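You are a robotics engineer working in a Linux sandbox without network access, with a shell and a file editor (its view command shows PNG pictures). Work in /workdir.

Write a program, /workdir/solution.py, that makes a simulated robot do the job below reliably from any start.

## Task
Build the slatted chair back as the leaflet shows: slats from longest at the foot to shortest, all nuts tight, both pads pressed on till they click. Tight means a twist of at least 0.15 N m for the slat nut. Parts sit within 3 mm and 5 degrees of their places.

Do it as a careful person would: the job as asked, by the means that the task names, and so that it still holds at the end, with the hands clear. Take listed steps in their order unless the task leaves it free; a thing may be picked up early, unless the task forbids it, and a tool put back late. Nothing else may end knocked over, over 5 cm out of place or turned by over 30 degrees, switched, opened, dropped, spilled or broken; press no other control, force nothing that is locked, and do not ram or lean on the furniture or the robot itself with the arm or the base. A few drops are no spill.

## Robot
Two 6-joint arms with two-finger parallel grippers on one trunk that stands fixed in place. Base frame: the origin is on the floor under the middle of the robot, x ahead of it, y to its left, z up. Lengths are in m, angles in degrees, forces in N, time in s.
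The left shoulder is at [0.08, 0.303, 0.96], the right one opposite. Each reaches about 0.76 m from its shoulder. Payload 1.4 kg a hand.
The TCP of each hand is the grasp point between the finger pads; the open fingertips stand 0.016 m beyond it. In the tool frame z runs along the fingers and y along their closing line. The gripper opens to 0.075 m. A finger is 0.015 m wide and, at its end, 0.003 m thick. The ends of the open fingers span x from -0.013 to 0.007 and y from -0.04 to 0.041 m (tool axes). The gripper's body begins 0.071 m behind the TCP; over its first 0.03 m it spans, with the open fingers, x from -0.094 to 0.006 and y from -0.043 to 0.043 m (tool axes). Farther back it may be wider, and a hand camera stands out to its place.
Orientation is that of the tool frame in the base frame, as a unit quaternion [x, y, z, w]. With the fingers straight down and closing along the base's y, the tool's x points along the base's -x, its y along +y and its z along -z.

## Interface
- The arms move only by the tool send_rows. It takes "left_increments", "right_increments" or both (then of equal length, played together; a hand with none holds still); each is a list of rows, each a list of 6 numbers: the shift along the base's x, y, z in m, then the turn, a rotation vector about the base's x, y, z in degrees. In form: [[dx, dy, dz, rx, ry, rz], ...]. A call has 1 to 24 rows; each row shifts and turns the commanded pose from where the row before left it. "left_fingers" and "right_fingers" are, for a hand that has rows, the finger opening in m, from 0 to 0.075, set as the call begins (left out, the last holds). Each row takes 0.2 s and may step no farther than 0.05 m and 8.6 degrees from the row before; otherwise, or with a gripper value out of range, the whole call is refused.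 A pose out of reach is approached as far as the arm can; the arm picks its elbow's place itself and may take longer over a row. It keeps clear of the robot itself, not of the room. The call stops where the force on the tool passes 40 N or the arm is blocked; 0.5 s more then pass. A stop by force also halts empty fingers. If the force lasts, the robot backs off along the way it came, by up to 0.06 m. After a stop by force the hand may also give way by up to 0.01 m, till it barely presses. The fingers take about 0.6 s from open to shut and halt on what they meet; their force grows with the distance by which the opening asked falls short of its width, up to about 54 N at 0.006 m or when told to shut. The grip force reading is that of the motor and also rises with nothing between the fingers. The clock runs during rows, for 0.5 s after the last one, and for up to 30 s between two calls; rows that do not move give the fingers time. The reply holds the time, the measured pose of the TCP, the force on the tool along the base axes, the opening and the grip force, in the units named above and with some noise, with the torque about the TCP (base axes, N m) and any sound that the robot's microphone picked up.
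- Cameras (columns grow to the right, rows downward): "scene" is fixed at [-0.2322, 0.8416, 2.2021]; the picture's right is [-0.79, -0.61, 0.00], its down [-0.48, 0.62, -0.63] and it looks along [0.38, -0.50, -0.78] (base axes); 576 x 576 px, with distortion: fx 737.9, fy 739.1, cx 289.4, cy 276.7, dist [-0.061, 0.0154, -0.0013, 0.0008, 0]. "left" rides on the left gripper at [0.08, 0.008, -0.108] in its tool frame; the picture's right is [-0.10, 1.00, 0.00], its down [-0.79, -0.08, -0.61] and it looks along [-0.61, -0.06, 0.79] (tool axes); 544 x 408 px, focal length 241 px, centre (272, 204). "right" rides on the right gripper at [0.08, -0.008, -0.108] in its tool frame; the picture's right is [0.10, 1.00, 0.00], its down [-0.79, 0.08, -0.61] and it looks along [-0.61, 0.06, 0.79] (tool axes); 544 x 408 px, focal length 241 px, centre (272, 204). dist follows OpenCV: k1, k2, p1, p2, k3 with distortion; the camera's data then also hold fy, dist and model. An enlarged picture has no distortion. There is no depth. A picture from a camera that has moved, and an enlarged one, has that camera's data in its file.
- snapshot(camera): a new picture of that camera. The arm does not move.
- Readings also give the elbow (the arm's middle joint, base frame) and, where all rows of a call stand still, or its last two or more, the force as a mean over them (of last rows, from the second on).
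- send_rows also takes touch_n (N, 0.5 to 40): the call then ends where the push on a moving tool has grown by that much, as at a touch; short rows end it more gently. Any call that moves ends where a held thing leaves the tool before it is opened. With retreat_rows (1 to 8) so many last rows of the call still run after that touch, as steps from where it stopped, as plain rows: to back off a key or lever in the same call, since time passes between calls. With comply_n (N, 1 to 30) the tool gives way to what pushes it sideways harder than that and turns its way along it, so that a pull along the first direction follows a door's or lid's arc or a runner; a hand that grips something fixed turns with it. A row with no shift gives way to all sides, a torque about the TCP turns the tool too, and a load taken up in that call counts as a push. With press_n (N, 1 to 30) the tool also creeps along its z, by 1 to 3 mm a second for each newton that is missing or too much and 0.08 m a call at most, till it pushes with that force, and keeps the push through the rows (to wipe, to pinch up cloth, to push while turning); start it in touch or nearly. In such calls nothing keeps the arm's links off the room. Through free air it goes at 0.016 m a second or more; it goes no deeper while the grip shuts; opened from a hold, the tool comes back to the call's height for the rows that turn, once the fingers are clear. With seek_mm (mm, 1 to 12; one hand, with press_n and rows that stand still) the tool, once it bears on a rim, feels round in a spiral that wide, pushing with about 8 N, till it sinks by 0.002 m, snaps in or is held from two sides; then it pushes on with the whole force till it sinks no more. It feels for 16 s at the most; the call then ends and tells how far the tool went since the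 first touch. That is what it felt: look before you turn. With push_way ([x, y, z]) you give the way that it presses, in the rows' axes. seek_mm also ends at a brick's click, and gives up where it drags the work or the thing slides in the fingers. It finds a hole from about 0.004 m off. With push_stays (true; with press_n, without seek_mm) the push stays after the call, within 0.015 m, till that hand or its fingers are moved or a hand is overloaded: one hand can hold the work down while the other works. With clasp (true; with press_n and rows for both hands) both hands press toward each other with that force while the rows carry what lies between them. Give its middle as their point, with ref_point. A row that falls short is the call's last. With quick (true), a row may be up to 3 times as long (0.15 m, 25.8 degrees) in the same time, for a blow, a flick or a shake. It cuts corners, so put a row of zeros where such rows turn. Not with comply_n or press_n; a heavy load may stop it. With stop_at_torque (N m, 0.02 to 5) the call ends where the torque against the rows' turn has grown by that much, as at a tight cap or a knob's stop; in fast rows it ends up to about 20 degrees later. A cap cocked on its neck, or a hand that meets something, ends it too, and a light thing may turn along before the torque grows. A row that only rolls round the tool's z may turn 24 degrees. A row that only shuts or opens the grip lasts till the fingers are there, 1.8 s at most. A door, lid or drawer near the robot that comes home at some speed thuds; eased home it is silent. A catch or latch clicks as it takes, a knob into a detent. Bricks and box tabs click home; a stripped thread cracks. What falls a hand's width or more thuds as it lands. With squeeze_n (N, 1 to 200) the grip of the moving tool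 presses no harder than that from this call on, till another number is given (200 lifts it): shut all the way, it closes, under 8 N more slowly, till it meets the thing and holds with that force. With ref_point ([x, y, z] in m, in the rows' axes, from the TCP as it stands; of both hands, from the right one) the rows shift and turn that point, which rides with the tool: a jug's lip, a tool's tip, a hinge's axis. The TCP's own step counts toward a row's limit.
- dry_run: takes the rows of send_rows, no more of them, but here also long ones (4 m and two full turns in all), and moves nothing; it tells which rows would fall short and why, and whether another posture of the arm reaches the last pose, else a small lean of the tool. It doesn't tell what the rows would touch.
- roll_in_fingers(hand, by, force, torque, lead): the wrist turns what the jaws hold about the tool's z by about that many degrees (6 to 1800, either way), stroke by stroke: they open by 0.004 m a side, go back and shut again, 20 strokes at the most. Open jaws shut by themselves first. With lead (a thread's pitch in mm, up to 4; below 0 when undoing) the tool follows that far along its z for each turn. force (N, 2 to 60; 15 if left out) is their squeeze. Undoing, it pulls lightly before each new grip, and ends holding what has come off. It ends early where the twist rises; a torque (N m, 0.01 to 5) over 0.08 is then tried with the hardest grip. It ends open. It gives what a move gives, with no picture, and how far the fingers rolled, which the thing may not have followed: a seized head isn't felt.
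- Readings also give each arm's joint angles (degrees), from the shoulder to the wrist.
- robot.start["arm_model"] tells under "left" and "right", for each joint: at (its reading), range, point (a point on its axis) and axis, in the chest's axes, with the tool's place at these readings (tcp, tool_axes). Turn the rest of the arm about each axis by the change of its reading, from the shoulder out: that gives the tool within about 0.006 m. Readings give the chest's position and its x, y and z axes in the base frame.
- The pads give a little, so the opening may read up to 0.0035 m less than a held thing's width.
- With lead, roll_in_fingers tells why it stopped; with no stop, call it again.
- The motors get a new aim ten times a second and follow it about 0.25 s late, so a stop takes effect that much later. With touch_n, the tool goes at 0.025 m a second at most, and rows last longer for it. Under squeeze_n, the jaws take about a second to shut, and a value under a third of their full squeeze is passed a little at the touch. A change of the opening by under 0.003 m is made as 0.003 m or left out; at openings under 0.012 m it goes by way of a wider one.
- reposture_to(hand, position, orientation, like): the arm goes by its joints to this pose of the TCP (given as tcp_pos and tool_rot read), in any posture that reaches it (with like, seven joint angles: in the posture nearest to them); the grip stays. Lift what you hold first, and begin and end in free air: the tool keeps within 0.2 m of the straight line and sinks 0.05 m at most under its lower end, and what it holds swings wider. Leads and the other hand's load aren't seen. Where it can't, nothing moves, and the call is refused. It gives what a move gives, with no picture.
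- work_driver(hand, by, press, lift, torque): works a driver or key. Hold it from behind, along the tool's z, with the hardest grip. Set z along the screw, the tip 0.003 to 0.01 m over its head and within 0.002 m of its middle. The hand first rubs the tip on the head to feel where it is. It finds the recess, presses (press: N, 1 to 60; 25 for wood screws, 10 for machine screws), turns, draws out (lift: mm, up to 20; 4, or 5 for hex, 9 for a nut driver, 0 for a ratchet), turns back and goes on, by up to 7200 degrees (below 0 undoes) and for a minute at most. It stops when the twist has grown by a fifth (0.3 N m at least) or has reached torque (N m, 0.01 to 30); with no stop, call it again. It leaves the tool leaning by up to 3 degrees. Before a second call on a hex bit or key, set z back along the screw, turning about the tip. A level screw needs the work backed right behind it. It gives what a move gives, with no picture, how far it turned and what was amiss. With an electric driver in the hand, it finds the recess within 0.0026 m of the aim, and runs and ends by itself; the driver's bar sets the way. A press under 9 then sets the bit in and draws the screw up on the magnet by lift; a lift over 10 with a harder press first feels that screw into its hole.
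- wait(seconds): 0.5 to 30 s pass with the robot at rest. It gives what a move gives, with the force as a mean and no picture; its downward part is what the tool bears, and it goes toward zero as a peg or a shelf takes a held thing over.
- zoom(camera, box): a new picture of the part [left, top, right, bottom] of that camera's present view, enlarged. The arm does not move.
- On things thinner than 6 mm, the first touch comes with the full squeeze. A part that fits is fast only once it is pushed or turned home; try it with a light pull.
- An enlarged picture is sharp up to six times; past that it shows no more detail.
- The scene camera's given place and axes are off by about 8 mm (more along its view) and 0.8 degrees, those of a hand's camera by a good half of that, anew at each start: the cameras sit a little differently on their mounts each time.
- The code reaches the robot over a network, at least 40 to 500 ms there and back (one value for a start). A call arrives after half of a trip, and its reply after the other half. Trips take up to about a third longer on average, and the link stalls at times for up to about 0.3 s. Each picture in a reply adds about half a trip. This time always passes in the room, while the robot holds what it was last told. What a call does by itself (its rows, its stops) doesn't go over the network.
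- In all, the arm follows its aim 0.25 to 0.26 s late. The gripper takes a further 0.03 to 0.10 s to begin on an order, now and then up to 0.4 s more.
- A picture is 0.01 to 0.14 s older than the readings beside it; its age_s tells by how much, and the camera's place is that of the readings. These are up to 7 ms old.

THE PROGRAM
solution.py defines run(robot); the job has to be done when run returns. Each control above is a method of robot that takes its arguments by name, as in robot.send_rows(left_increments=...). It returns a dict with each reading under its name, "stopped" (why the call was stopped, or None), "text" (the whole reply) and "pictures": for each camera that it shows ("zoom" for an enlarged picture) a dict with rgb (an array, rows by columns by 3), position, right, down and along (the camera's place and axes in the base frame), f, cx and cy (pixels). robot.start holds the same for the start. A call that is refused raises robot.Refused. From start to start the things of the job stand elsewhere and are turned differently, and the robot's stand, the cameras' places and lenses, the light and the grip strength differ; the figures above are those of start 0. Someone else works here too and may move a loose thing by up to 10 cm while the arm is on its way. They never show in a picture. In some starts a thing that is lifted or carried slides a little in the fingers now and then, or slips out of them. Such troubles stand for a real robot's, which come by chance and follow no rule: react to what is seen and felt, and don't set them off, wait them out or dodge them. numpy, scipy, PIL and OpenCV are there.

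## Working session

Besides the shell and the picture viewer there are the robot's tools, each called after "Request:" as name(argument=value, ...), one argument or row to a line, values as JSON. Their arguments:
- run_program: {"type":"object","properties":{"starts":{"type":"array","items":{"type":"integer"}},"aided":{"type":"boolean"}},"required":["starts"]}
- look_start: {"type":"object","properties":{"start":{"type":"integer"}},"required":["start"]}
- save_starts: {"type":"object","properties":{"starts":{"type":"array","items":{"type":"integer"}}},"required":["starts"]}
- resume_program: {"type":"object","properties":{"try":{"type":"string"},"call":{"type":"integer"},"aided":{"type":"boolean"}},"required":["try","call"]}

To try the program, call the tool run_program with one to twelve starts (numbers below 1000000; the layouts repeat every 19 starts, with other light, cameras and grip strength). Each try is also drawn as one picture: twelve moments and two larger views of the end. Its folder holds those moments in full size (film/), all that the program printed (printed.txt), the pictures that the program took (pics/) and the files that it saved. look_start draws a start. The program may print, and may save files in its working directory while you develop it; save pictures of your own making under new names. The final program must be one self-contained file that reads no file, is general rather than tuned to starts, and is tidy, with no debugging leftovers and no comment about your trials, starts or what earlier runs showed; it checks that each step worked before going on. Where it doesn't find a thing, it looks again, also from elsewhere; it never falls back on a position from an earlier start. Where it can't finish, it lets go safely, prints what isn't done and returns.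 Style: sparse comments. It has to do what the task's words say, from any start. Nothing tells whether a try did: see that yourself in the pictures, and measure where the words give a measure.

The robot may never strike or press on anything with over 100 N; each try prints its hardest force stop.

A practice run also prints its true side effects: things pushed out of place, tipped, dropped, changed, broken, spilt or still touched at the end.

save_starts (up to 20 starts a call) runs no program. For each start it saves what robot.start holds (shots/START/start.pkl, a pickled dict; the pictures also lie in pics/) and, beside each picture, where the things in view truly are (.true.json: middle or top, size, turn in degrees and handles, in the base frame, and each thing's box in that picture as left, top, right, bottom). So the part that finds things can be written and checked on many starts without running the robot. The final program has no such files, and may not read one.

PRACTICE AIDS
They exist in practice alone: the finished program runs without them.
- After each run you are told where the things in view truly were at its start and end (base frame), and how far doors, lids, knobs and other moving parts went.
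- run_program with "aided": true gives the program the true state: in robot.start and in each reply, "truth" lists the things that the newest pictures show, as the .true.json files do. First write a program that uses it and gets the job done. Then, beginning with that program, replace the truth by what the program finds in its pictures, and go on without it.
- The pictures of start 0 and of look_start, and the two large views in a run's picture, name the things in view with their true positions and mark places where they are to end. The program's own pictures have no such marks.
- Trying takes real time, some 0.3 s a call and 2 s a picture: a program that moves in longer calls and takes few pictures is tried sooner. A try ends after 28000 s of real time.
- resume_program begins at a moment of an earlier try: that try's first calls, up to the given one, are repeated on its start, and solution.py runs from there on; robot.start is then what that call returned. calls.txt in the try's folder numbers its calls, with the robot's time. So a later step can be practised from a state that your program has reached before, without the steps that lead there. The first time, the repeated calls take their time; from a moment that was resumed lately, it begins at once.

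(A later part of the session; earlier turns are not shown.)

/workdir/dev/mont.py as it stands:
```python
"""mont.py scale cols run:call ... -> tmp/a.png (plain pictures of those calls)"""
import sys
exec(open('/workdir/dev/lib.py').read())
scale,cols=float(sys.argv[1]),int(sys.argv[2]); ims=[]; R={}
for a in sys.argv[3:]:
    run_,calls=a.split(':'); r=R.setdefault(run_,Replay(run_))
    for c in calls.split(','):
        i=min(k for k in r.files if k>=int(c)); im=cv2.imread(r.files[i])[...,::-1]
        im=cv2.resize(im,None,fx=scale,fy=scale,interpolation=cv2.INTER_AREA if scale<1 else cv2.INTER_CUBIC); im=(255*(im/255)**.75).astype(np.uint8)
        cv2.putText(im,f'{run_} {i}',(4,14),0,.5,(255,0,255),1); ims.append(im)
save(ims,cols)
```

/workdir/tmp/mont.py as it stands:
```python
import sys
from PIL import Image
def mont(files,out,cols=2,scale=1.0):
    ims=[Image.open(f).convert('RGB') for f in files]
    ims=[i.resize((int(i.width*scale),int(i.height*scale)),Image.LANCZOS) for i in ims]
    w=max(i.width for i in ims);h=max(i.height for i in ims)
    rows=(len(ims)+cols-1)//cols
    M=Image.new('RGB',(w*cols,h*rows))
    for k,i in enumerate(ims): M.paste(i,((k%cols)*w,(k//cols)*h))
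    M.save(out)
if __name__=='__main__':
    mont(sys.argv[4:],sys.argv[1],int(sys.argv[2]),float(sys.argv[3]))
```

```bash
cd /workdir; for s in 103 88 91 93; do echo == $s; sed -n '/PUT/,$p' runs/052_start$s/trace.txt | grep -v "spine change\|land\|pushed\|Traceback\|^ *File\|none at \[ *[56]\|   at \[\|grip change\|put down\|look \|slope 0\.[0-9] moved" | cut -c1-130 | head -22; done; cat tmp/reg_nut.txt tmp/reg_buf.txt | cut -c1-160
```

```text
== 103
  89  231.1 PUT [ 319.63 -519.62  765.23] 83.03110598549738
  92  236.2 recognise nut 0.82 n 242 [ 316.66 -522.96  765.13] yaw -174.3 slope 87.2 moved [   6.66   -4.96    1.22    0.71 -121.4
  98  263.0 recognise nut 0.80 n 308 [ 315.28 -520.24  766.11] yaw -157.5 slope 91.5 moved [-1.38  2.72  0.98 -4.7  20.44 -3.43]
 106  283.9 grasp right miss [-1.81  1.49 -0.79 -0.02  0.47  0.  ] width 24.799999999999997
 116  307.8 PUT [ 321.19 -511.5   749.84] 4.136161226667218
 128  331.3 grasp right miss [-0.17  0.75  0.6   0.04 -0.13  0.11] width 25.1
 138  353.7 PUT [ 322.54 -519.98  764.58] 82.2088164927242
 141  358.8 recognise nut 0.82 n 236 [ 319.14 -523.17  765.22] yaw -172.4 slope 87.1 moved [   5.14   -5.17    1.31   -0.58 -120.4
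 148  390.2 recognise nut 0.80 n 306 [ 318.11 -520.34  766.11] yaw 158.0 slope 91.4 moved [ -1.02   2.82   0.89  -3.54 -25.48  -4.
 151  404.0 grasp right miss [-1.4  -0.21  0.25  0.09  0.01 -0.37] width 24.799999999999997
 161  427.9 PUT [ 324.85 -513.25  751.75] 1.7544612196361251
 161  427.9 NOW BACK
 164  433.0 plan [ 322.71 -517.33  756.07] yaw 41.7 slope 0.1 cost 0.3 ('right', 'tool yaw -3 tilt 8 lean 0')
 167  438.2 plan [ 324.86 -515.8   754.5 ] yaw 86.1 slope 0.2 cost 0.3 ('right', 'tool yaw -4 tilt 8 lean 0')
 171  448.6 grasp right miss [ 0.38 -0.41  2.31 -0.35 -0.25 -0.1 ] width 24.799999999999997
 183  473.1 PUT [ 321.29 -501.82  753.71] 0.39958268948294273
== 88
  84  219.8 PUT [ 440.64 -217.62  762.13] 82.47232715962366
  87  225.3 recognise nut 0.79 n 302 [ 438.22 -213.95  763.16] yaw -167.0 slope 87.0 moved [   6.22   -5.95    1.99   -5.78 -117.7
  90  225.3 recognise nut none at [ 440.   -378.    761.17] yaw 0.0 slope 0.0 best 0.63
  92  225.3 recognise nut none at [ 438.   -444.    761.17] yaw 0.0 slope 0.0 best 0.55
  98  274.6 recognise nut 0.74 n 290 [ 435.46 -214.71  759.7 ] yaw -156.5 slope 87.0 moved [-2.75 -0.75 -3.46 -0.54 13.19 -1.99]
 105  295.0 grasp right miss [-0.41  0.22  0.58  0.18  0.06 -0.24] width 24.799999999999997
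 115  319.5 PUT [ 440.36 -191.53  768.32] 171.49996765871578
 115  319.5 NOW BACK
 118  325.1 recognise nut 0.70 n 304 [ 448.07 -190.41  760.46] yaw -168.6 slope 179.1 moved [ 18.07   1.59  -0.7  121.32 132.84  -
 121  325.1 recognise nut none at [ 440.   -378.    761.17] yaw 0.0 slope 0.0 best 0.67
 122  325.1 recognise nut none at [ 440.   -444.    761.17] yaw 0.0 slope 0.0 best 0.58
 123  325.1 plan [ 448.07 -190.41  760.46] yaw -168.6 slope 179.1 cost 73.9 ('right', 'tool yaw 50 tilt 41 lean -0')
 126  360.0 plan [ 442.7  -191.77  745.07] yaw -173.5 slope 0.5 cost 0.1 ('right', 'tool yaw 52 tilt 0 lean 0')
 129  369.9 plan [ 443.53 -190.62  743.95] yaw -174.7 slope 0.1 cost 0.0 ('right', 'tool yaw 5 tilt 0 lean 0')
 132  375.5 plan [ 446.35 -191.28  744.44] yaw -174.4 slope 0.2 cost 0.0 ('right', 'tool yaw 6 tilt 0 lean -0')
 151  407.7 grasp right miss [-0.26  1.1   2.42  0.27  0.22 -0.27] width 25.1
 164  433.8 PUT [ 420.58 -220.6   747.05] 0.1805239144627718
== 91
  88  215.1 PUT [ 285.44 -438.33  756.49] 81.94351560198152
  91  220.1 recognise nut 0.82 n 314 [ 290.21 -441.43  759.29] yaw -171.7 slope 88.1 moved [   6.21   -3.43    1.89   -0.23 -121.1
  92  220.1 recognise nut none at [ 430.  -458.   757.4] yaw 0.0 slope 0.0 best 0.63
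  93  220.1 recognise nut none at [ 462.  -222.   757.4] yaw 0.0 slope 0.0 best 0.67
 100  258.3 recognise nut 0.79 n 312 [ 291.01 -440.15  757.58] yaw 160.1 slope 91.4 moved [  0.79   1.28  -1.71  -2.21 -25.25  -3.
 114  284.6 grasp right miss [-1.93  0.16 -0.19 -0.18  0.47  0.12] width 24.9
 124  308.0 PUT [ 281.78 -431.4   743.34] 1.5406632083755096
 134  328.7 grasp right miss [-0.95  0.13 -0.99 -0.09  0.09  0.18] width 25.1
 144  352.1 PUT [ 281.59 -438.26  755.62] 81.23918825614922
 147  357.1 recognise nut 0.81 n 248 [ 276.26 -440.11  759.33] yaw -167.8 slope 86.2 moved [   4.26   -4.11    1.93   -4.97 -117.2
 148  357.1 recognise nut none at [ 430.  -460.   757.4] yaw 0.0 slope 0.0 best 0.64
 149  357.1 recognise nut none at [ 470.  -286.   757.4] yaw 0.0 slope 0.0 best 0.63
 150  357.1 recognise nut none at [ 462.  -222.   757.4] yaw 0.0 slope 0.0 best 0.62
 155  388.3 recognise nut 0.80 n 312 [ 277.51 -438.77  757.43] yaw 158.3 slope 91.3 moved [  1.25   1.34  -1.91  -4.29 -29.37  -5.
 158  400.8 grasp right miss [ 1.26  0.08 -0.3  -0.13 -0.18  0.04] width 24.9
 168  424.1 PUT [ 285.4  -429.72  744.56] 8.072209608928247
 168  424.1 NOW BACK
 171  429.2 plan [ 284.87 -431.85  746.6 ] yaw 5.1 slope 0.1 cost 0.3 ('right', 'tool yaw 5 tilt 8 lean -0')
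 174  433.5 plan [ 285.82 -431.88  746.1 ] yaw 5.5 slope 0.1 cost 0.3 ('right', 'tool yaw -40 tilt 8 lean 0')
 177  438.2 plan [ 285.59 -432.94  746.17] yaw 5.2 slope 0.2 cost 0.2 ('right', 'tool yaw -40 tilt 8 lean 0')
 180  445.9 grasp right miss [-0.18 -1.25 -0.05 -0.29 -0.15 -0.18] width 24.9
 192  468.1 PUT [ 322.36 -500.08  746.31] 0.3484051447661158
== 93
  91  204.5 PUT [ 440.38 -215.56  762.27] 82.25713281812081
  94  209.7 recognise nut 0.79 n 240 [ 442.22 -213.64  761.79] yaw -168.9 slope 86.1 moved [   6.22   -5.64    2.04   -4.2  -117.5
  96  209.7 recognise nut 0.69 n 322 [ 483.2  -338.22  761.37] yaw 43.7 slope 1.8 moved [ 1.2  -0.22  1.62 -1.34 -1.26 43.68]
  97  209.7 recognise nut none at [ 482.   -404.    759.75] yaw 0.0 slope 0.0 best 0.62
 102  241.1 recognise nut 0.75 n 290 [ 442.02 -212.48  758.75] yaw -154.3 slope 86.0 moved [-0.19  1.16 -3.04 -0.65 16.59 -0.94]
 110  259.6 grasp right miss [-0.31  0.58  0.28  0.63  0.19 -0.45] width 25.1
 120  280.5 PUT [ 440.73 -190.52  766.84] 157.01483049637412
 120  280.5 NOW BACK
 126  285.8 recognise nut none at [ 482.   -404.    759.75] yaw 0.0 slope 0.0 best 0.61
 156  367.6 TROUBLE in pick : no nut is to be seen within reach
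 156  367.6 recover
 158  409.8 TROUBLE in pick : no nut is to be seen within reach
 158  409.8 recover
 160  412.3 TROUBLE in pick : no nut is to be seen within reach
    try: fn(job)
         ~~^^^^^
    tries(job.fetch,step); print('holds it upright')
    ~~~~~^^^^^^^^^^^^^^^^
    raise Trouble('enough')
<run_path>.Trouble: enough

40_38 same 19
40_41 same 20
40_44 same 16
40_47 same 16
40_48 same 20
40_55 same 20
40_38 same 12
40_41 0 74 parts_in buffer | old 0.79 d5 tilt 96/0 | new 0.74 d4 tilt 0/0 7.1 mm
40_41 1 77 pick buffer | old None | new 0.77 d2 tilt 0/0 
40_41 same 15
40_44 10 192 parts_in buffer | old None | new 0.69 d227 tilt 85/0 
40_44 same 13
40_55 0 72 parts_in buffer | old 0.81 d5 tilt 96/0 | new 0.78 d5 tilt 0/0 7.8 mm
40_55 1 75 pick buffer | old 0.73 d8 tilt 101/0 | new 0.79 d5 tilt 0/0 2.4 mm
40_55 28 240 parts_in buffer | old None | new 0.70 d70 tilt 96/0 
40_55 31 243 parts_in buffer | old 0.68 d124 tilt 101/0 | new None 
40_55 32 250 parts_in buffer | old 0.77 d212 tilt 33/90 | new None 
40_55 39 257 parts_in buffer | old 0.72 d232 tilt 35/90 | new None 
40_55 57 283 pick buffer | old 0.69 d7 tilt 90/90 | new 0.85 d12 tilt 98/90 21.3 mm
40_55 same 54
```

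```bash
cd /workdir; awk '$1>=116 && $1<=156' runs/052_start88/trace.txt | grep -v "land\|pushed" | cut -c1-150 | head -40;  awk '$1>=121 && $1<=135' runs/052_start93/trace.txt | cut -c1-150 | head; python3 dev/mont.py 0.6 4 52_88:118,126,129,132,153 52_93:122,123,124
```

```text
 117  325.1 look right [ 440.36 -191.53] from [ 281.11 -204.12 1019.3 ] yaw 0.5 slope 19.4
 118  325.1 recognise nut 0.70 n 304 [ 448.07 -190.41  760.46] yaw -168.6 slope 179.1 moved [ 18.07   1.59  -0.7  121.32 132.84  -1.44]
 119  325.1 recognise nut 0.77 n 318 [ 439.09 -312.97  763.35] yaw -0.3 slope 0.1 moved [-0.91  1.03  2.18  0.   -0.12 -0.3 ]
 120  325.1 recognise nut none at [ 574.   -162.    761.17] yaw 0.0 slope 0.0 best 0.71
 121  325.1 recognise nut none at [ 440.   -378.    761.17] yaw 0.0 slope 0.0 best 0.67
 122  325.1 recognise nut none at [ 440.   -444.    761.17] yaw 0.0 slope 0.0 best 0.58
 123  325.1 recognise nut none at [656.   496.   761.17] yaw 0.0 slope 0.0 best 0.47
 123  325.1 plan [ 448.07 -190.41  760.46] yaw -168.6 slope 179.1 cost 73.9 ('right', 'tool yaw 50 tilt 41 lean -0')
 126  360.0 recognise nut 0.75 n 328 [ 442.7  -191.77  745.07] yaw -173.5 slope 0.5 moved [  -5.37   -1.36  -15.39 -139.21  113.3     0.3 ]
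 126  360.0 plan [ 442.7  -191.77  745.07] yaw -173.5 slope 0.5 cost 0.1 ('right', 'tool yaw 52 tilt 0 lean 0')
 129  369.9 recognise nut 0.74 n 314 [ 443.53 -190.62  743.95] yaw -174.7 slope 0.1 moved [ 0.83  1.15 -1.12  0.27 -0.33 -1.22]
 129  369.9 plan [ 443.53 -190.62  743.95] yaw -174.7 slope 0.1 cost 0.0 ('right', 'tool yaw 5 tilt 0 lean 0')
 132  375.5 recognise nut 0.71 n 314 [ 446.35 -191.28  744.44] yaw -174.4 slope 0.2 moved [ 2.83 -0.67  0.48 -0.25 -0.11  0.32]
 132  375.5 plan [ 446.35 -191.28  744.44] yaw -174.4 slope 0.2 cost 0.0 ('right', 'tool yaw 6 tilt 0 lean -0')
 151  407.7 grasp right miss [-0.26  1.1   2.42  0.27  0.22 -0.27] width 25.1
 154  410.6 grip change [ 0.71  0.23  1.83  0.2   0.14 -0.32] score 0.75
 156  414.8 put down right slope 0
 122  285.8 look right [ 440.73 -190.52] from [ 274.32 -207.77 1019.38] yaw 0.1 slope 20.3
 123  285.8 recognise nut 0.78 n 318 [ 480.84 -274.43  761.47] yaw 44.5 slope 0.3 moved [-1.16 -0.43  1.71 -0.21 -0.22 44.46]
 124  285.8 recognise nut 0.71 n 326 [ 481.05 -338.44  761.86] yaw -0.8 slope 0.2 moved [-0.95  1.56  2.11 -0.06 -0.15 -0.85]
 125  285.8 recognise nut none at [ 626.   -132.    759.75] yaw 0.0 slope 0.0 best 0.72
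 126  285.8 recognise nut none at [ 482.   -404.    759.75] yaw 0.0 slope 0.0 best 0.61
 128  308.4 look right [ 626. -132.] from [ 537.54 -143.91  918.25] yaw -0.0 slope 19.8
 129  308.4 recognise nut none at [ 678.   -464.    759.75] yaw 0.0 slope 0.0 best 0.49
 131  317.7 look right [ 678. -464.] from [ 517.57 -443.14  968.4 ] yaw -0.2 slope 20.0
 132  317.7 recognise nut 0.80 n 156 [ 482.48 -270.73  761.75] yaw -0.6 slope 0.2 moved [-3.52 -2.73  2.   -0.09 -0.19 -0.58]
 133  317.7 recognise nut 0.84 n 80 [ 482.68 -334.47  760.14] yaw 0.0 slope 0.0 moved [-3.32 -2.47  0.39  0.02  0.03  0.  ]
```

View /workdir/tmp/a.png

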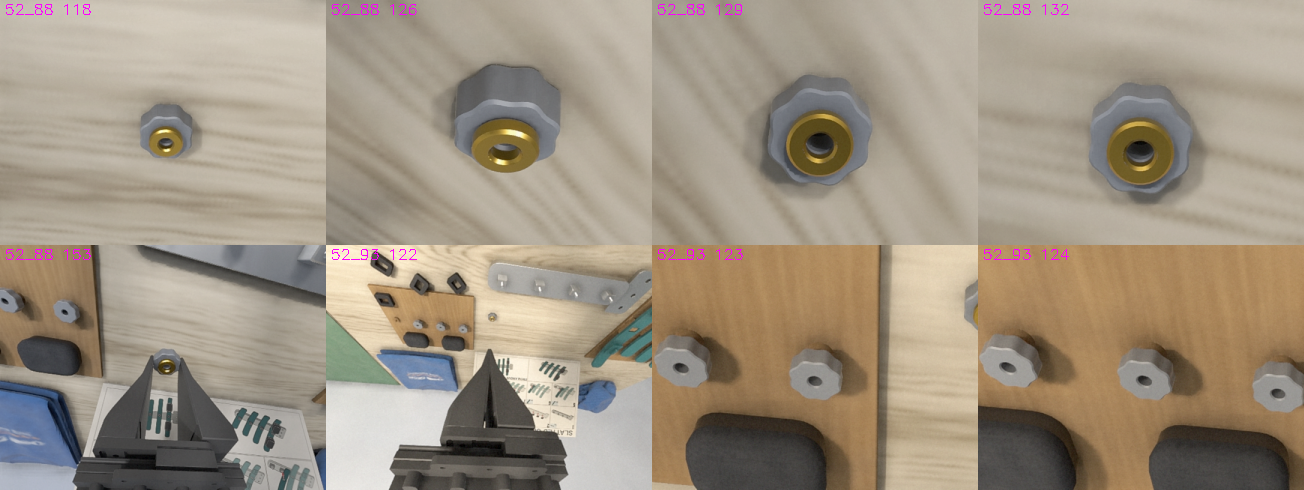

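```bash
cd /workdir && wc -l src/*.py && grep -n "def plausible" -B60 -A70 src/c_vision.py src/e_parts.py | cut -c1-170 | head -220
```

```text
   92 src/a_math.py
  234 src/b_shapes.py
  281 src/c_vision.py
  297 src/d_arm.py
  246 src/e_parts.py
  186 src/f_job.py
  587 src/g_job.py
 1923 total
src/e_parts.py-65-TILTS, STEEP, OVERTURNED = (0, 8, -8, 15, -16, 21, 27), 41, 150
src/e_parts.py-66-GROUNDS = ('table', 0), ('bare board', 9)
src/e_parts.py-67-SPINE = Kind('spine', spine_shape(), 'grey', (363, 56), 8, 14, 0, 360, leans=(0, -5, 5), tips=(4,))
src/e_parts.py-68-BUFFER = Kind('buffer', buffer_shape(), 'black', (36, 32), 6, 11, 3, 180, (25, 50, 90), 20, (0, 90, 180, 270))
src/e_parts.py-69-NUT = Kind('nut', nut_shape(), 'grey', (25, 25), 9, 24, 13, 45, (25, 51, 90, 180), 30, range(0, 360, 45), (0, -5, 5),
src/e_parts.py-70-           tips=(3.5,))
src/e_parts.py-71-PAD = Kind('pad', pad_shape(), 'black', (74, 52), 15, 27, 9, 180, (20, 40), 30, leans=range(-15, 16, 3), tips=(3,))
src/e_parts.py-72-SLATS = [Kind(f'{name} slat', slat_shape(length, keys), 'teal', (length, 40), 3.3, 32, 21, 180, (20, 40, 90),
src/e_parts.py-73-              tips=(-4, .7, 2.5), offsets=(0, -42, 42))
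src/e_parts.py-74-         for name, length, keys in (('extra long', 320, (-KEY_AT, KEY_AT)), ('long', 284, ()), ('medium', 248, ()),
src/e_parts.py-75-                                    ('short', 212, ()))]
src/e_parts.py-76-
src/e_parts.py-77-
src/e_parts.py-78-@dataclass(eq=False)
src/e_parts.py-79-class Step:
src/e_parts.py-80-    """One part and its seat on the spine, or on the part of the step base.
src/e_parts.py-81-
src/e_parts.py-82-    The part meets its post travel mm above the seat and, until it is fastened, stands proud mm above it.
src/e_parts.py-83-    rests are places on the spine where it can wait for a new grip; under is the step whose part it fastens.
src/e_parts.py-84-    """
src/e_parts.py-85-    name: str
src/e_parts.py-86-    kind: Kind
src/e_parts.py-87-    seat: np.ndarray
src/e_parts.py-88-    travel: float
src/e_parts.py-89-    rests: list
src/e_parts.py-90-    proud: int = 0
src/e_parts.py-91-    base: 'Step' = None
src/e_parts.py-92-    under: 'Step' = None
src/e_parts.py-93-
src/e_parts.py-94-
src/e_parts.py-95-def leaflet():
src/e_parts.py-96-    slat, nut, pad = BAR_TOP + BUFFER_HEIGHT, SLAT_TOP + 1, KEY_FOOT + 1
src/e_parts.py-97-
src/e_parts.py-98-    def on_slats(places, out, rise, yaw):
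src/e_parts.py-99-        incline = (bow(out + 20) - bow(out - 20)) / 40 / DEG
src/e_parts.py-100-        return [shift(x, 0, SLAT_TOP) @ turn(z=90 * way) @ shift(out, 0, rise) @ turn(y=-incline) @ turn(z=yaw)
src/e_parts.py-101-                for x in places for way in (-1, 1)]
src/e_parts.py-102-    on_bar = [shift(x + 40, 0, BAR_TOP) @ turn(z=yaw) for x in POSTS[:3] for yaw in (0, 90)]
src/e_parts.py-103-    on_foot = [shift(-161, 0, FOOT_TOP) @ turn(z=90)]
src/e_parts.py-104-    across_slats = on_slats(POSTS[1:3] + 40, 43, 1, 90)
src/e_parts.py-105-    beside_studs = on_slats(POSTS[1:], 36, .2, 0)
src/e_parts.py-106-    buffers = [Step(f'buffer {k + 1}', BUFFER, shift(x, 0, BAR_TOP), POST_TOP - BAR_TOP, on_bar)
src/e_parts.py-107-               for k, x in enumerate(POSTS)]
src/e_parts.py-108-    slats = [Step(kind.name, kind, shift(x, 0, slat) @ turn(z=90), POST_TOP - slat, on_foot)
src/e_parts.py-109-             for kind, x in zip(SLATS, POSTS)]
src/e_parts.py-110-    nuts = [Step(f'nut {k + 1}', NUT, shift(x, 0, nut), STUD_TOP - nut, beside_studs, 6, under=slats[k])
src/e_parts.py-111-            for k, x in enumerate(POSTS)]
src/e_parts.py-112-    pads = [Step(f'pad {k + 1}', PAD, shift(x, 0, pad), KEY_TOP - pad, across_slats, 2, slats[0])
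src/e_parts.py-113-            for k, x in enumerate((KEY_AT, -KEY_AT))]
src/e_parts.py-114-    return buffers + slats + nuts + pads
src/e_parts.py-115-
src/e_parts.py-116-
src/e_parts.py-117-def recognise(views, kind, T, reach, others, fresh=False):
src/e_parts.py-118-    """The best fit of a part within about reach mm of T, or None; fresh if T comes from its colour alone.
src/e_parts.py-119-
src/e_parts.py-120-    others are the spine and what is on it.
src/e_parts.py-121-    """
src/e_parts.py-122-    def sunk(T):
src/e_parts.py-123-        return (others[0][1][2, 3] - kind.shape.lowest(T)) / MM
src/e_parts.py-124-
src/e_parts.py:125:    def plausible(found):
src/e_parts.py-126-        if found.count < 60 or found.score < (.58 if kind.long else .68) or sunk(found.T) > (6 if kind.long else 12):
src/e_parts.py-127-            return False
src/e_parts.py-128-        trusted = not fresh and not kind.long and found.score > .72 and slope(found.T) < 20
src/e_parts.py-129-        return trusted or colours_agree(views, kind, found.T, others, 0 if fresh else .7)
src/e_parts.py-130-
src/e_parts.py-131-    def best_of(guesses, height, roll, pitch):
src/e_parts.py-132-        prior = spread(level(T), np.array([reach, reach, height]), np.array([roll, pitch, 10]))
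src/e_parts.py-133-        fits = [fit(views, kind.shape, guess, prior, others, (5, 3, 1.5, 1)) for guess in guesses]
src/e_parts.py-134-        return best_fit(filter(plausible, fits))
src/e_parts.py-135-
src/e_parts.py-136-    def slid(poses):
src/e_parts.py-137-        return slide(views[0 if kind.long else -1], kind.shape, poses, reach, others)
src/e_parts.py-138-    up, unsure = shift(z=kind.centre), fresh or slope(T) > 20
src/e_parts.py-139-    upright = level(T @ up) @ inv(up) if slope(T) > 20 else T
src/e_parts.py-140-    yaws = range(0, kind.period, 15) if kind is NUT or (unsure and not kind.long) else (-2, 0, 2) if unsure else (0,)
src/e_parts.py-141-    guesses = [upright] + slid([upright @ turn(z=yaw) for yaw in yaws])[:3]
src/e_parts.py-142-    doubt = 8 if unsure else 4
src/e_parts.py-143-    best = best_of(guesses, doubt, *((.5, doubt / 2 if unsure else 1) if kind.long else (doubt, doubt)))
src/e_parts.py-144-    if best is NO_FIT and not kind.long:
src/e_parts.py-145-        best = best_of(guesses, 3, .4, .4)
src/e_parts.py-146-    if unsure and best.score < (.66 if kind.long else .8):
src/e_parts.py-147-        guesses = [along_sight(views[0], U, max(0, sunk(U)) * kind.long - lower)
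src/e_parts.py-148-                   for U in kind.tumbled(upright) for lower in ((0, 10) if kind is NUT else (0,))]
src/e_parts.py-149-        tumbled = best_of([T] + slid(guesses)[:72], 8, 10, 10)
src/e_parts.py-150-        if tumbled.score > best.score + .02 + slope(tumbled.T) / 1500:
src/e_parts.py-151-            best = tumbled
src/e_parts.py-152-    if best is NO_FIT:
src/e_parts.py-153-        return None
src/e_parts.py-154-    if slope(best.T) > (45 if kind is PAD else 20):
src/e_parts.py-155-        # Seen from its side a nut tells little about its distance, but it has to lie on what is around it.
src/e_parts.py-156-        around = (best.T @ up)[:3, 3] + circle(26, 0) * MM
src/e_parts.py-157-        for ground, height in GROUNDS if kind is NUT else ():
src/e_parts.py-158-            if views[0].probe(ground, around)[0].mean() > .7 and sunk(best.T) < -height - 4:
src/e_parts.py-159-                best.T = along_sight(views[0], best.T, sunk(best.T) + height + 2)
src/e_parts.py-160-        return best
src/e_parts.py-161-    flat = best_of([along_sight(views[0], level(best.T @ up), ((T - best.T) @ up)[2, 3] / MM) @ inv(up)], 3, .4, .4)
src/e_parts.py-162-    return flat if flat.score > best.score - (.025 if kind in (BUFFER, NUT) else .05) else best
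src/e_parts.py-163-
src/e_parts.py-164-
src/e_parts.py-165-def find_spine(view, table):
src/e_parts.py-166-    """The spine, wholly in sight anywhere in a wide picture, however wrong the camera's pose still is."""
src/e_parts.py-167-    (inside, _), (outside, _) = SPINE.shape.probes
src/e_parts.py-168-
src/e_parts.py-169-    def share(colour, points, poses):
src/e_parts.py-170-        return np.prod(view.probe(colour, np.array([move(T, points) for T in poses])), 0).mean(1)
src/e_parts.py-171-    guesses = [pose(p=(patch - view.T)[:3, 3] * far) @ patch @ shift(along, across) @ turn(z=yaw + end)
src/e_parts.py-172-               for patch in patches(view, SPINE, table, 3) for far in np.arange(-.25, .16, .05)
src/e_parts.py-173-               for along in range(-75, 76, 15) for across in (-10, 0, 10) for yaw in (-4, 0, 4) for end in (0, 180)]
src/e_parts.py-174-    if not guesses:
src/e_parts.py-175-        return None
src/e_parts.py-176-    scores = share('grey', inside, guesses) + share('table', outside, guesses)
src/e_parts.py-177-    fits = [fit([view], SPINE.shape, guess, spread(np.eye(3), 20, 5), (), (10, 6, 4, 2, 1))
src/e_parts.py-178-            for guess in slide(view, SPINE.shape, [guesses[k] for k in np.argsort(-scores)[:20]], 15)[:6]]
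src/e_parts.py-179-    fits = [f for f in fits if f.score > .55 and share('grey', inside, [f.T]) > .7
src/e_parts.py-180-            and share('table', outside, [f.T]) > .55]
src/e_parts.py-181-    return max(fits, key=lambda f: f.score, default=None)
src/e_parts.py-182-
src/e_parts.py-183-
src/e_parts.py-184-class Calibration:
src/e_parts.py-185-    """Finds the true kinematics of both arms, and the spine, from views of the spine."""
src/e_parts.py-186-
src/e_parts.py-187-    def __init__(self, arms, spine):
src/e_parts.py-188-        self.arms, self.spine, self.sights, self.misfits = arms, level(spine), [], []
src/e_parts.py-189-        self.covariance = np.diag(np.r_[Arm.SPREAD, Arm.SPREAD, [.03] * 3, .1] ** 2)
src/e_parts.py-190-
src/e_parts.py-191-    def add(self, arm, view, found):
src/e_parts.py-192-        """Take in one view, unless it is at odds with all that is known so far."""
src/e_parts.py-193-        sight = arm, view.q, view.play, inv(view.T) @ found.T
src/e_parts.py-194-        noise = np.linalg.inv(found.information + np.eye(6)) + spread(np.eye(3), .5, .12)
src/e_parts.py-195-        e, J = self.jacobian(*sight)
```

```bash
cd /workdir && sed -n 1,64p src/e_parts.py && cat src/c_vision.py
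```

```text
@dataclass(eq=False)
class Kind:
    """A sort of part; lengths in mm.

    centre is the height at which it is gripped; middle and rest are the usual heights of its outline and its bottom
    above the table. It looks the same when turned by period, and may come to lie at one of its slopes.
    The fingers close along one of its yaws, at one of offsets along it, with their ends one of tips above its bottom;
    a slat that stands on its edge is taken by its faces.
    """
    name: str
    shape: Shape
    colour: str
    size: tuple
    centre: float
    middle: float
    rest: float
    period: int
    slopes: tuple = ()
    squeeze: float = 200
    yaws: tuple = (0, 180)
    leans: tuple = (0,)
    tips: tuple = (2.5,)
    offsets: tuple = (0,)

    @property
    def long(self):
        return self.size[0] > 100

    @property
    def shades(self):
        if self.colour == 'black':
            return 'black', 'black in shadow'
        return ('grey', 'grey or brass') if len(self.shape.brass) else (self.colour,)

    def width(self, grip):
        return (*self.size, 2 * self.centre)[np.argmax(np.abs(grip[1, :3]))]

    def tumbled(self, T):
        """The poses about T in which it may lie when it is not flat."""
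        ways, spins = ((0, 180), (0,)) if self.long else (range(0, 360, 30), (0, self.period / 2))
        return [T @ shift(z=self.centre) @ turn(z=way) @ turn(x=angle) @ turn(z=spin) @ shift(z=-self.centre)
                for angle in self.slopes for way in ways for spin in spins]

    def grips(self, T, table):
        """The ways to take it at T: a cost, the tool pose, and its pose in the tool frame once the fingers are shut."""
        centred, floor = T @ shift(z=self.centre), self.shape.lowest(T)
        closings = [(T @ turn(z=yaw))[:3, 1] for yaw in self.yaws] + [T[:3, 2], -T[:3, 2]] * self.long
        for across, lean, tips, offset in itertools.product(closings, self.leans, self.tips, self.offsets):
            rise = np.arcsin(np.clip(across[2], -1, 1)) / DEG
            lean, way = np.clip(rise + lean, -18, 18), np.arctan2(-across[0], across[1]) / DEG
            if abs(lean - rise) > 25 or (tips < 0 and floor < table + 15 * MM):
                continue
            squared = nudge(centred, np.r_[0, 0, 0, turn(z=way)[:3, 0] * (lean - rise) * DEG]) @ shift(z=-self.centre)
            squared[2, 3] += max(0, floor - self.shape.lowest(squared))
            for tilt in (STEEP,) if slope(T) > OVERTURNED else TILTS:
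                R = down(way, tilt, lean)
                dip = 6 * np.sin(abs(tilt) * DEG) + (self.width(inv(R) @ T) / 2 + 7) * np.sin(abs(lean) * DEG)
                depth = min(self.centre - tips, ((centred[2, 3] - floor) / MM - tips - dip) / -R[2, 2])
                tool = pose(p=(centred @ shift(offset))[:3, 3]) @ R @ shift(z=depth - 16)
                grip = inv(tool) @ squared
                cost = (tilt ** 2 + (180 - slope(grip)) ** 2) / 600 + abs(lean - rise) / 6 + abs(lean) / 12
                yield cost + (tips - self.tips[0]) / 4 + abs(offset) / 6, tool, grip


def ramp(x, a, b):
    return np.clip((x - a) / (b - a), 0, 1)


class View:
    """One picture, with the camera's true pose as far as it is known."""

    def __init__(self, picture, arm):
        self.rgb = np.asarray(picture['rgb']).astype(np.float32)
        self.f, self.centre = picture['f'], np.array([picture['cx'], picture['cy']]) - .5
        self.size = np.array(self.rgb.shape[1::-1])
        self.smooth = cv2.GaussianBlur(np.sqrt(self.rgb + 4), (0, 0), .8)
        self.T, self.q, self.play = arm.camera(), arm.q, arm.play
        self.cover(arm.eye, arm.width, arm.eye_doubt)
        self.sort_colours(arm.wood)

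    def cover(self, eye, width, margin):
        """Mask the gripper's body and, unless margin is None, its fingers."""
        self.mask = np.zeros(self.rgb.shape[:2], np.uint8)
        for rings in finger_pieces(width) if margin is not None else []:
            outline = cv2.convexHull(self.project(move(inv(eye), np.vstack(rings) * MM)).round().astype(np.int32))
            cv2.fillConvexPoly(self.mask, outline, 1)
            cv2.polylines(self.mask, [outline], True, 1, int(2 * margin * self.f / 130 + 3))
        self.mask[max(0, int(self.centre[1] + .33 * self.f)):] = 1

    def sort_colours(self, wood):
        """Rate each pixel against the table's colour, which is about wood."""
        logs = np.log(cv2.GaussianBlur(self.rgb, (0, 0), .7) + 4)
        tint = np.dstack([logs[..., 2] - logs[..., 0], logs[..., 1] - logs[..., 0], logs[..., 1]])
        bright = tint[(self.mask == 0) & (tint[..., 2] > np.percentile(tint[..., 2], 50))]
        for width in (.2, .1):
            like = bright[(np.abs(bright[:, :2] - wood[:2]) < width).all(1)]
            if len(like) > 3000:
                wood = np.median(like, 0)
        self.wood = wood
        cool, green, light = np.moveaxis(tint - wood, 2, 0)
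        teal = (ramp(green, .14, .22) * ramp(green - cool / 3, .05, .11)
                * ramp(cool - green, .45, .3) * ramp(cool - green, -.15, -.03))
        grey = ramp(cool, .1, .22) * ramp(green - .5 * cool, .2, .1) * ramp(cool, .75, .6) * ramp(light, -1, -.7)
        board, rough = ramp(cool, -.18, -.3), cv2.morphologyEx(light, cv2.MORPH_GRADIENT, np.ones((5, 5)))
        black = ramp(light, -.6, -1.1) * ramp(cool, -.3, -.1) * ramp(green, .5, .35)
        grey *= 1 - teal
        self.colour = {
            'teal': teal,
            'grey': grey,
            'grey or brass': np.maximum(grey, cv2.dilate(ramp(cool, -.75, -1), np.ones((3, 3)))),
            'black': black,
            'black in shadow': black * np.maximum(ramp(cool, .11, .17), ramp(light, -1.3, -1.7)),
            'board': board,
            'bare board': board * ramp(rough, .22, .14),
            'brass': ramp(cool, -.55, -.8),
            'table': ramp(np.abs(cool), .25, .15) * ramp(green, .2, .1) * ramp(light, -1.8, -1.4)}

    def project(self, P):
        return self.f * P[..., :2] / np.maximum(P[..., 2:], 1e-3) + self.centre

    def free(self, uv, margin=3):
        inside = ((uv >= margin) & (uv < self.size - 1 - margin)).all(-1)
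        ij = np.clip(uv, 0, self.size - 1).round().astype(int)
        return inside & (self.mask[ij[..., 1], ij[..., 0]] == 0)

    def shows(self, P):
        """Whether the world points P are all in sight, and from well above."""
        return self.free(self.project(move(inv(self.T), P))).all() and unit(self.T[:3, 3] - P.mean(0))[2] > .65

    def sample(self, uv, image=None):
        uv = uv.astype(np.float32)
        return cv2.remap(self.smooth if image is None else image, uv[..., 0], uv[..., 1], cv2.INTER_LINEAR,
                         borderMode=cv2.BORDER_REPLICATE)

    def probe(self, colour, P, ignored=0):
        """How much the world points P have this colour, and which of them are in sight."""
        uv = self.project(move(inv(self.T), P))
        value = self.sample(uv.reshape(-1, uv.shape[-2], 2), self.colour[colour] * (1 - ignored))
        return value.reshape(uv.shape[:-1]), self.free(uv, 1)

    def paint(self, layers):
        """An image in which each of the shapes, at its pose, has its value; later ones cover earlier ones."""
        image = np.zeros_like(self.mask)
        for shape, T, value in layers:
            for corners in shape.corners:
                ahead = move(inv(self.T) @ T, corners)
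                ahead[:, 2] = np.maximum(ahead[:, 2], .01)
                cv2.fillConvexPoly(image, cv2.convexHull(self.project(ahead).round().astype(np.int32)), int(value))
        return image

    def border(self, colour, shape, T):
        """How much of this colour is missing just inside the outline of a shape at T, and present just outside it."""
        inside, scale, shares = self.paint([(shape, T, 1)]), self.f * MM / norm((T - self.T)[:3, 3]), []
        for side, wanted in ((inside, 1), (1 - inside, 0)):
            apart = cv2.distanceTransform(side, cv2.DIST_L2, 3) - 1.5
            band = (apart > scale / 2) & (apart < 4.5 * scale) & (self.mask == 0)
            shares.append(np.abs(self.colour[colour][band] - wanted).sum() / max(band.sum(), 1))
        return shares

    @staticmethod
    def strength(step):
        grey = step.mean(-1)
        return np.sqrt(grey ** 2 + 3 * ((step - grey[..., None]) ** 2).sum(-1))

    def steps_across(self, uv, normal, reach, keep=4):
        """The strongest steps in colour along each normal: their offsets in pixels and their strengths."""
        line = uv[:, None] + np.arange(-reach - 1, reach + 2)[:, None] * normal[:, None]
        along = normal[:, None, ::-1] * [1, -1]
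        colours = sum(self.sample(line + t * along) for t in (-1.5, 0, 1.5)) / 3
        g = self.strength(colours[:, 2:] - colours[:, :-2]) * self.free(line[:, 1:-1], 1)
        before, here, after = g[:, :-2], g[:, 1:-1], g[:, 2:]
        peak = np.where((here >= before) & (here > after) & (before > 0) & (after > 0), here, 0)
        fine = np.clip(.5 * (before - after) / np.minimum(before - 2 * here + after, -1e-6), -.5, .5)
        k = np.argsort(-peak, 1)[:, :keep]
        return k + 1 - reach + np.take_along_axis(fine, k, 1), np.take_along_axis(peak, k, 1)

    def hidden(self, P, others, grow=1):
        hidden = np.zeros(len(P), bool)
        for shape, T in others:
            hidden[~hidden] = shape.hides(move(inv(T), self.T[:3, 3]), move(inv(T), P[~hidden]), grow)
        return hidden

    def edges(self, shape, T, others=()):
        """The edge points in sight of a shape at T: their indices, pixels, normals and pixels per mm."""
        C = inv(self.T) @ T
        i = np.where(shape.visible(inv(C)[:3, 3]))[0]
        P = move(C, shape.P[i])
        uv, scale = self.project(P), self.f * MM / np.maximum(P[:, 2], .02)
        along = self.project(P + shape.D[i] @ C[:3, :3].T * MM) - uv
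        ok = self.free(uv) & (P[:, 2] > .02) & (np.linalg.norm(along, axis=1) > .2 * scale)
        ok[ok] = ~self.hidden(move(T, shape.P[i[ok]]), others)
        return i[ok], uv[ok], unit(along[ok])[:, ::-1] * [1, -1], scale[ok]


@dataclass
class Fit:
    T: np.ndarray
    information: np.ndarray
    score: float
    count: int


NO_FIT = Fit(np.eye(4), np.zeros((6, 6)), 0, 0)


def best_fit(fits):
    return max(fits, key=lambda found: found.score, default=NO_FIT)


def fit(views, shape, T, prior, others=(), reaches=(3, 2, 1)):
    """Lay a shape's edges onto the pictures, starting from the pose T, whose covariance is prior."""
    guess, weight = T, np.linalg.inv(prior)
    for reach in reaches:
        found = []
        for view in views:
            i, uv, normal, scale = view.edges(shape, T, others)
            if len(i) > 2:
                offset, g = view.steps_across(uv, normal, int(min(60, 3 + 1.3 * reach * scale.max())))
                g = g ** 2 / (g ** 2 + .25 ** 2) * np.sqrt(g / (g.max(1, keepdims=True) + 1e-6))
                found.append((view, i, normal, (uv * normal).sum(1)[:, None] + offset, g, scale))
        if not found:
            return Fit(guess, np.zeros((6, 6)), 0, 0)
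        for width in reach * np.array([.6, .5, .4, .35, .3, .25]):
            H, b, hits = np.zeros((6, 6)), np.zeros(6), []
            for view, i, normal, target, g, scale in found:
                world = move(T, shape.P[i])
                P = move(inv(view.T), world)
                miss = target - (view.project(P) * normal).sum(1)[:, None]
                w = g * np.exp(-.5 * (miss / np.hypot(width * scale, .6)[:, None]) ** 2)
                w /= w.sum(1, keepdims=True) + .15
                G = np.c_[normal, -(normal * P[:, :2]).sum(1) / P[:, 2]] * (view.f / P[:, 2:]) @ view.T[:3, :3].T
                J = np.c_[G, np.cross(world - T[:3, 3], G)]
                trust = .25 / (np.hypot(.15 * scale, .4) ** 2 + (.3 * width * scale) ** 2)
                H += (J.T * (trust * w.sum(1))) @ J
                b += J.T @ (trust * (w * miss).sum(1))
                hits.append(w.sum(1)[shape.kind[i] != Shape.FAINT])
            T = nudge(T, np.linalg.solve(H + weight, b - weight @ gap(T, guess)))
    hits = np.concatenate(hits)
    return Fit(T, H, hits.sum() / max(len(hits), 1), len(hits))


def slide(view, shape, poses, reach, others=()):
    """Slide each pose across the picture by up to reach mm onto the edges there; best first."""
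    found = []
    for T in poses:
        i, uv, normal, scale = view.edges(shape, T, others)
        if len(i) < 12:
            continue
        some = np.linspace(0, len(i) - 1, min(len(i), 160)).astype(int)
        scale = np.median(scale)
        pitch = max(1., .6 * scale, reach * scale / 16)
        span = int(reach * scale / pitch) + 1
        shifts = np.mgrid[-span:span + 1, -span:span + 1].reshape(2, -1).T * pitch
        uv, step = uv[some] + shifts[:, None], max(1.2, .8 * pitch) * normal[some]
        g = view.strength(view.sample(uv + step) - view.sample(uv - step)) ** 2
        score = np.where(view.free(uv, 1), g / (g + .8 ** 2), .2).mean(1)
        found.append((score.max(), pose(p=view.T[:3, :2] @ shifts[np.argmax(score)] * MM / scale) @ T))
    return [T for _, T in sorted(found, key=lambda entry: -entry[0])]


def colour_shares(view, kind, poses, others=(), shade=None):
    """For each pose and each group of probes, how well the colours agree; nan where the group is out of sight."""
    poses, shares = np.array(poses), []
    for points, wanted in kind.shape.probes:
        P = points @ poses[:, :3, :3].transpose(0, 2, 1) + poses[:, None, :3, 3]
        value, seen = view.probe(shade or kind.colour, P)
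        seen &= ~view.hidden(P.reshape(-1, 3), others).reshape(seen.shape)
        share = ((1 - np.abs(value - wanted)) * seen).sum(1) / np.maximum(seen.sum(1), 1)
        shares.append(np.where(seen.sum(1) > 1, share + .15 * (1 - wanted), np.nan))
    return np.array(shares).T


def colour_match(view, kind, T, others=(), unseen=.7):
    return max(np.nan_to_num(colour_shares(view, kind, [T], others, shade), nan=unseen).min() for shade in kind.shades)


def colours_agree(views, kind, T, others, unseen):
    """Whether a part at T has its colours; a small one that is not flat is told by its outline or its brass."""
    if kind.long and views[0].border(kind.colour, kind.shape, T)[0] > .07:
        return False
    if slope(T) < 15 or kind.long:
        return colour_match(views[0], kind, T, others, unseen) > .6
    close, brass = views[-1], move(T, kind.shape.brass)
    if not len(brass):
        filled = colour_shares(views[0], kind, [T], others)[0, 0] > .5
        return filled and close.border(kind.colour, kind.shape, T)[1] < .35
    inside = close.paint([(kind.shape, T, 1)]) > close.mask
    lit, shaded = close.colour['grey or brass'][inside], close.colour['black'][inside]
    if lit.sum() <= .18 * len(lit) or np.maximum(lit, shaded).sum() <= .6 * len(lit):
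        return False
    brass = brass[~close.hidden(brass, [(kind.shape, T), *others], -.3)]
    return len(brass) < 8 or close.probe('brass', brass)[0].sum() > 1


def along_sight(view, T, rise):
    """The pose T moved along its line of sight until it is rise mm higher."""
    ray = (T - view.T)[:3, 3]
    return pose(p=ray / ray[2] * rise * MM) @ T


def centred(view, kind, T, pitch):
    """Tip a slat by pitch and slide it over its patch of colour until its hole and its ends agree."""
    ray = (T - view.T)[:3, 3]
    x, y, _ = T[:3, 0] - ray / ray[2] * np.tan(pitch * DEG)
    T = pose(p=T[:3, 3]) @ turn(z=np.arctan2(y, x) / DEG)
    poses = np.array([along_sight(view, T, rise) @ turn(z=yaw) @ turn(y=pitch)
                      for rise in (0, 6, 12, -6, -13, -20) for yaw in (0, -3, 3)])
    shifts = np.array([shift(along, across) for along in range(-60, 61, 3) for across in (-8, -4, 0, 4, 8)])
    poses = (poses[:, None] @ shifts).reshape(-1, 4, 4)
    closed, _ = view.probe(kind.colour, (poses @ shift(z=SLAT_HEIGHT))[:, :3, 3])
    scores = np.nan_to_num(colour_shares(view, kind, poses)).sum(1) - closed
    best = poses[scores > scores.max() - .05]
    return best[np.argmin(np.linalg.norm(best[:, :3, 3] - np.median(best[:, :3, 3], 0), axis=1))]


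def patches(view, kind, table, most, ignored=0):
    """Poses on the table at which a patch of the right colour and outline lies."""
    cell = 3 if kind.long else 2
    grid = np.mgrid[82:760:cell, -800:800:cell] * MM
    plane = np.dstack([*grid, np.full(grid[0].shape, table + kind.middle * MM)])
    values, (seen, *_) = zip(*(view.probe(shade, plane, ignored) for shade in kind.shades))
    values, seen = [value * seen for value in values], seen.astype(np.float32)
    half = int(norm(kind.size) / 2 + 14) // cell
    x, y = np.mgrid[-half:half + 1, -half:half + 1] * cell
    scores, yaws = [], np.arange(0, min(kind.period, 180), 4 if kind.long else 45 if kind.size[0] < 40 else 15)
    for yaw in yaws * DEG:
        beyond = np.maximum(np.abs(x * np.cos(yaw) + y * np.sin(yaw)) - kind.size[0] / 2,
                            np.abs(y * np.cos(yaw) - x * np.sin(yaw)) - kind.size[1] / 2)
        means = []
        for zone in (beyond < -2, (beyond > 5) & (beyond < 13)):
            kernel = zone.astype(np.float32) / zone.sum()
            sums = np.array([cv2.filter2D(value, -1, kernel) for value in values])
            means.append(sums / np.maximum(cv2.filter2D(seen, -1, kernel), .7))
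        scores.append((means[0] - means[1]).max(0))
    from_trunk = np.hypot(grid[0] - .11, np.maximum(np.abs(grid[1]) - .39, 0))
    reached = (np.hypot(grid[0] - .06, np.abs(grid[1]) - .3) < .64) & (grid[0] > .11) & (from_trunk > .066)
    best, which, poses = np.max(scores, 0) * reached, np.argmax(scores, 0), []
    while len(poses) < most and best.max() > .25:
        i, j = np.unravel_index(np.argmax(best), best.shape)
        poses.append(pose(p=[*grid[:, i, j], table + kind.rest * MM]) @ turn(z=yaws[which[i, j]]))
        apart = move(inv(poses[-1]), np.dstack([*grid, grid[0]]))[..., :2] / MM
        best[(np.abs(apart) < .75 * np.array(kind.size)).all(2)] = 0
    return poses
```

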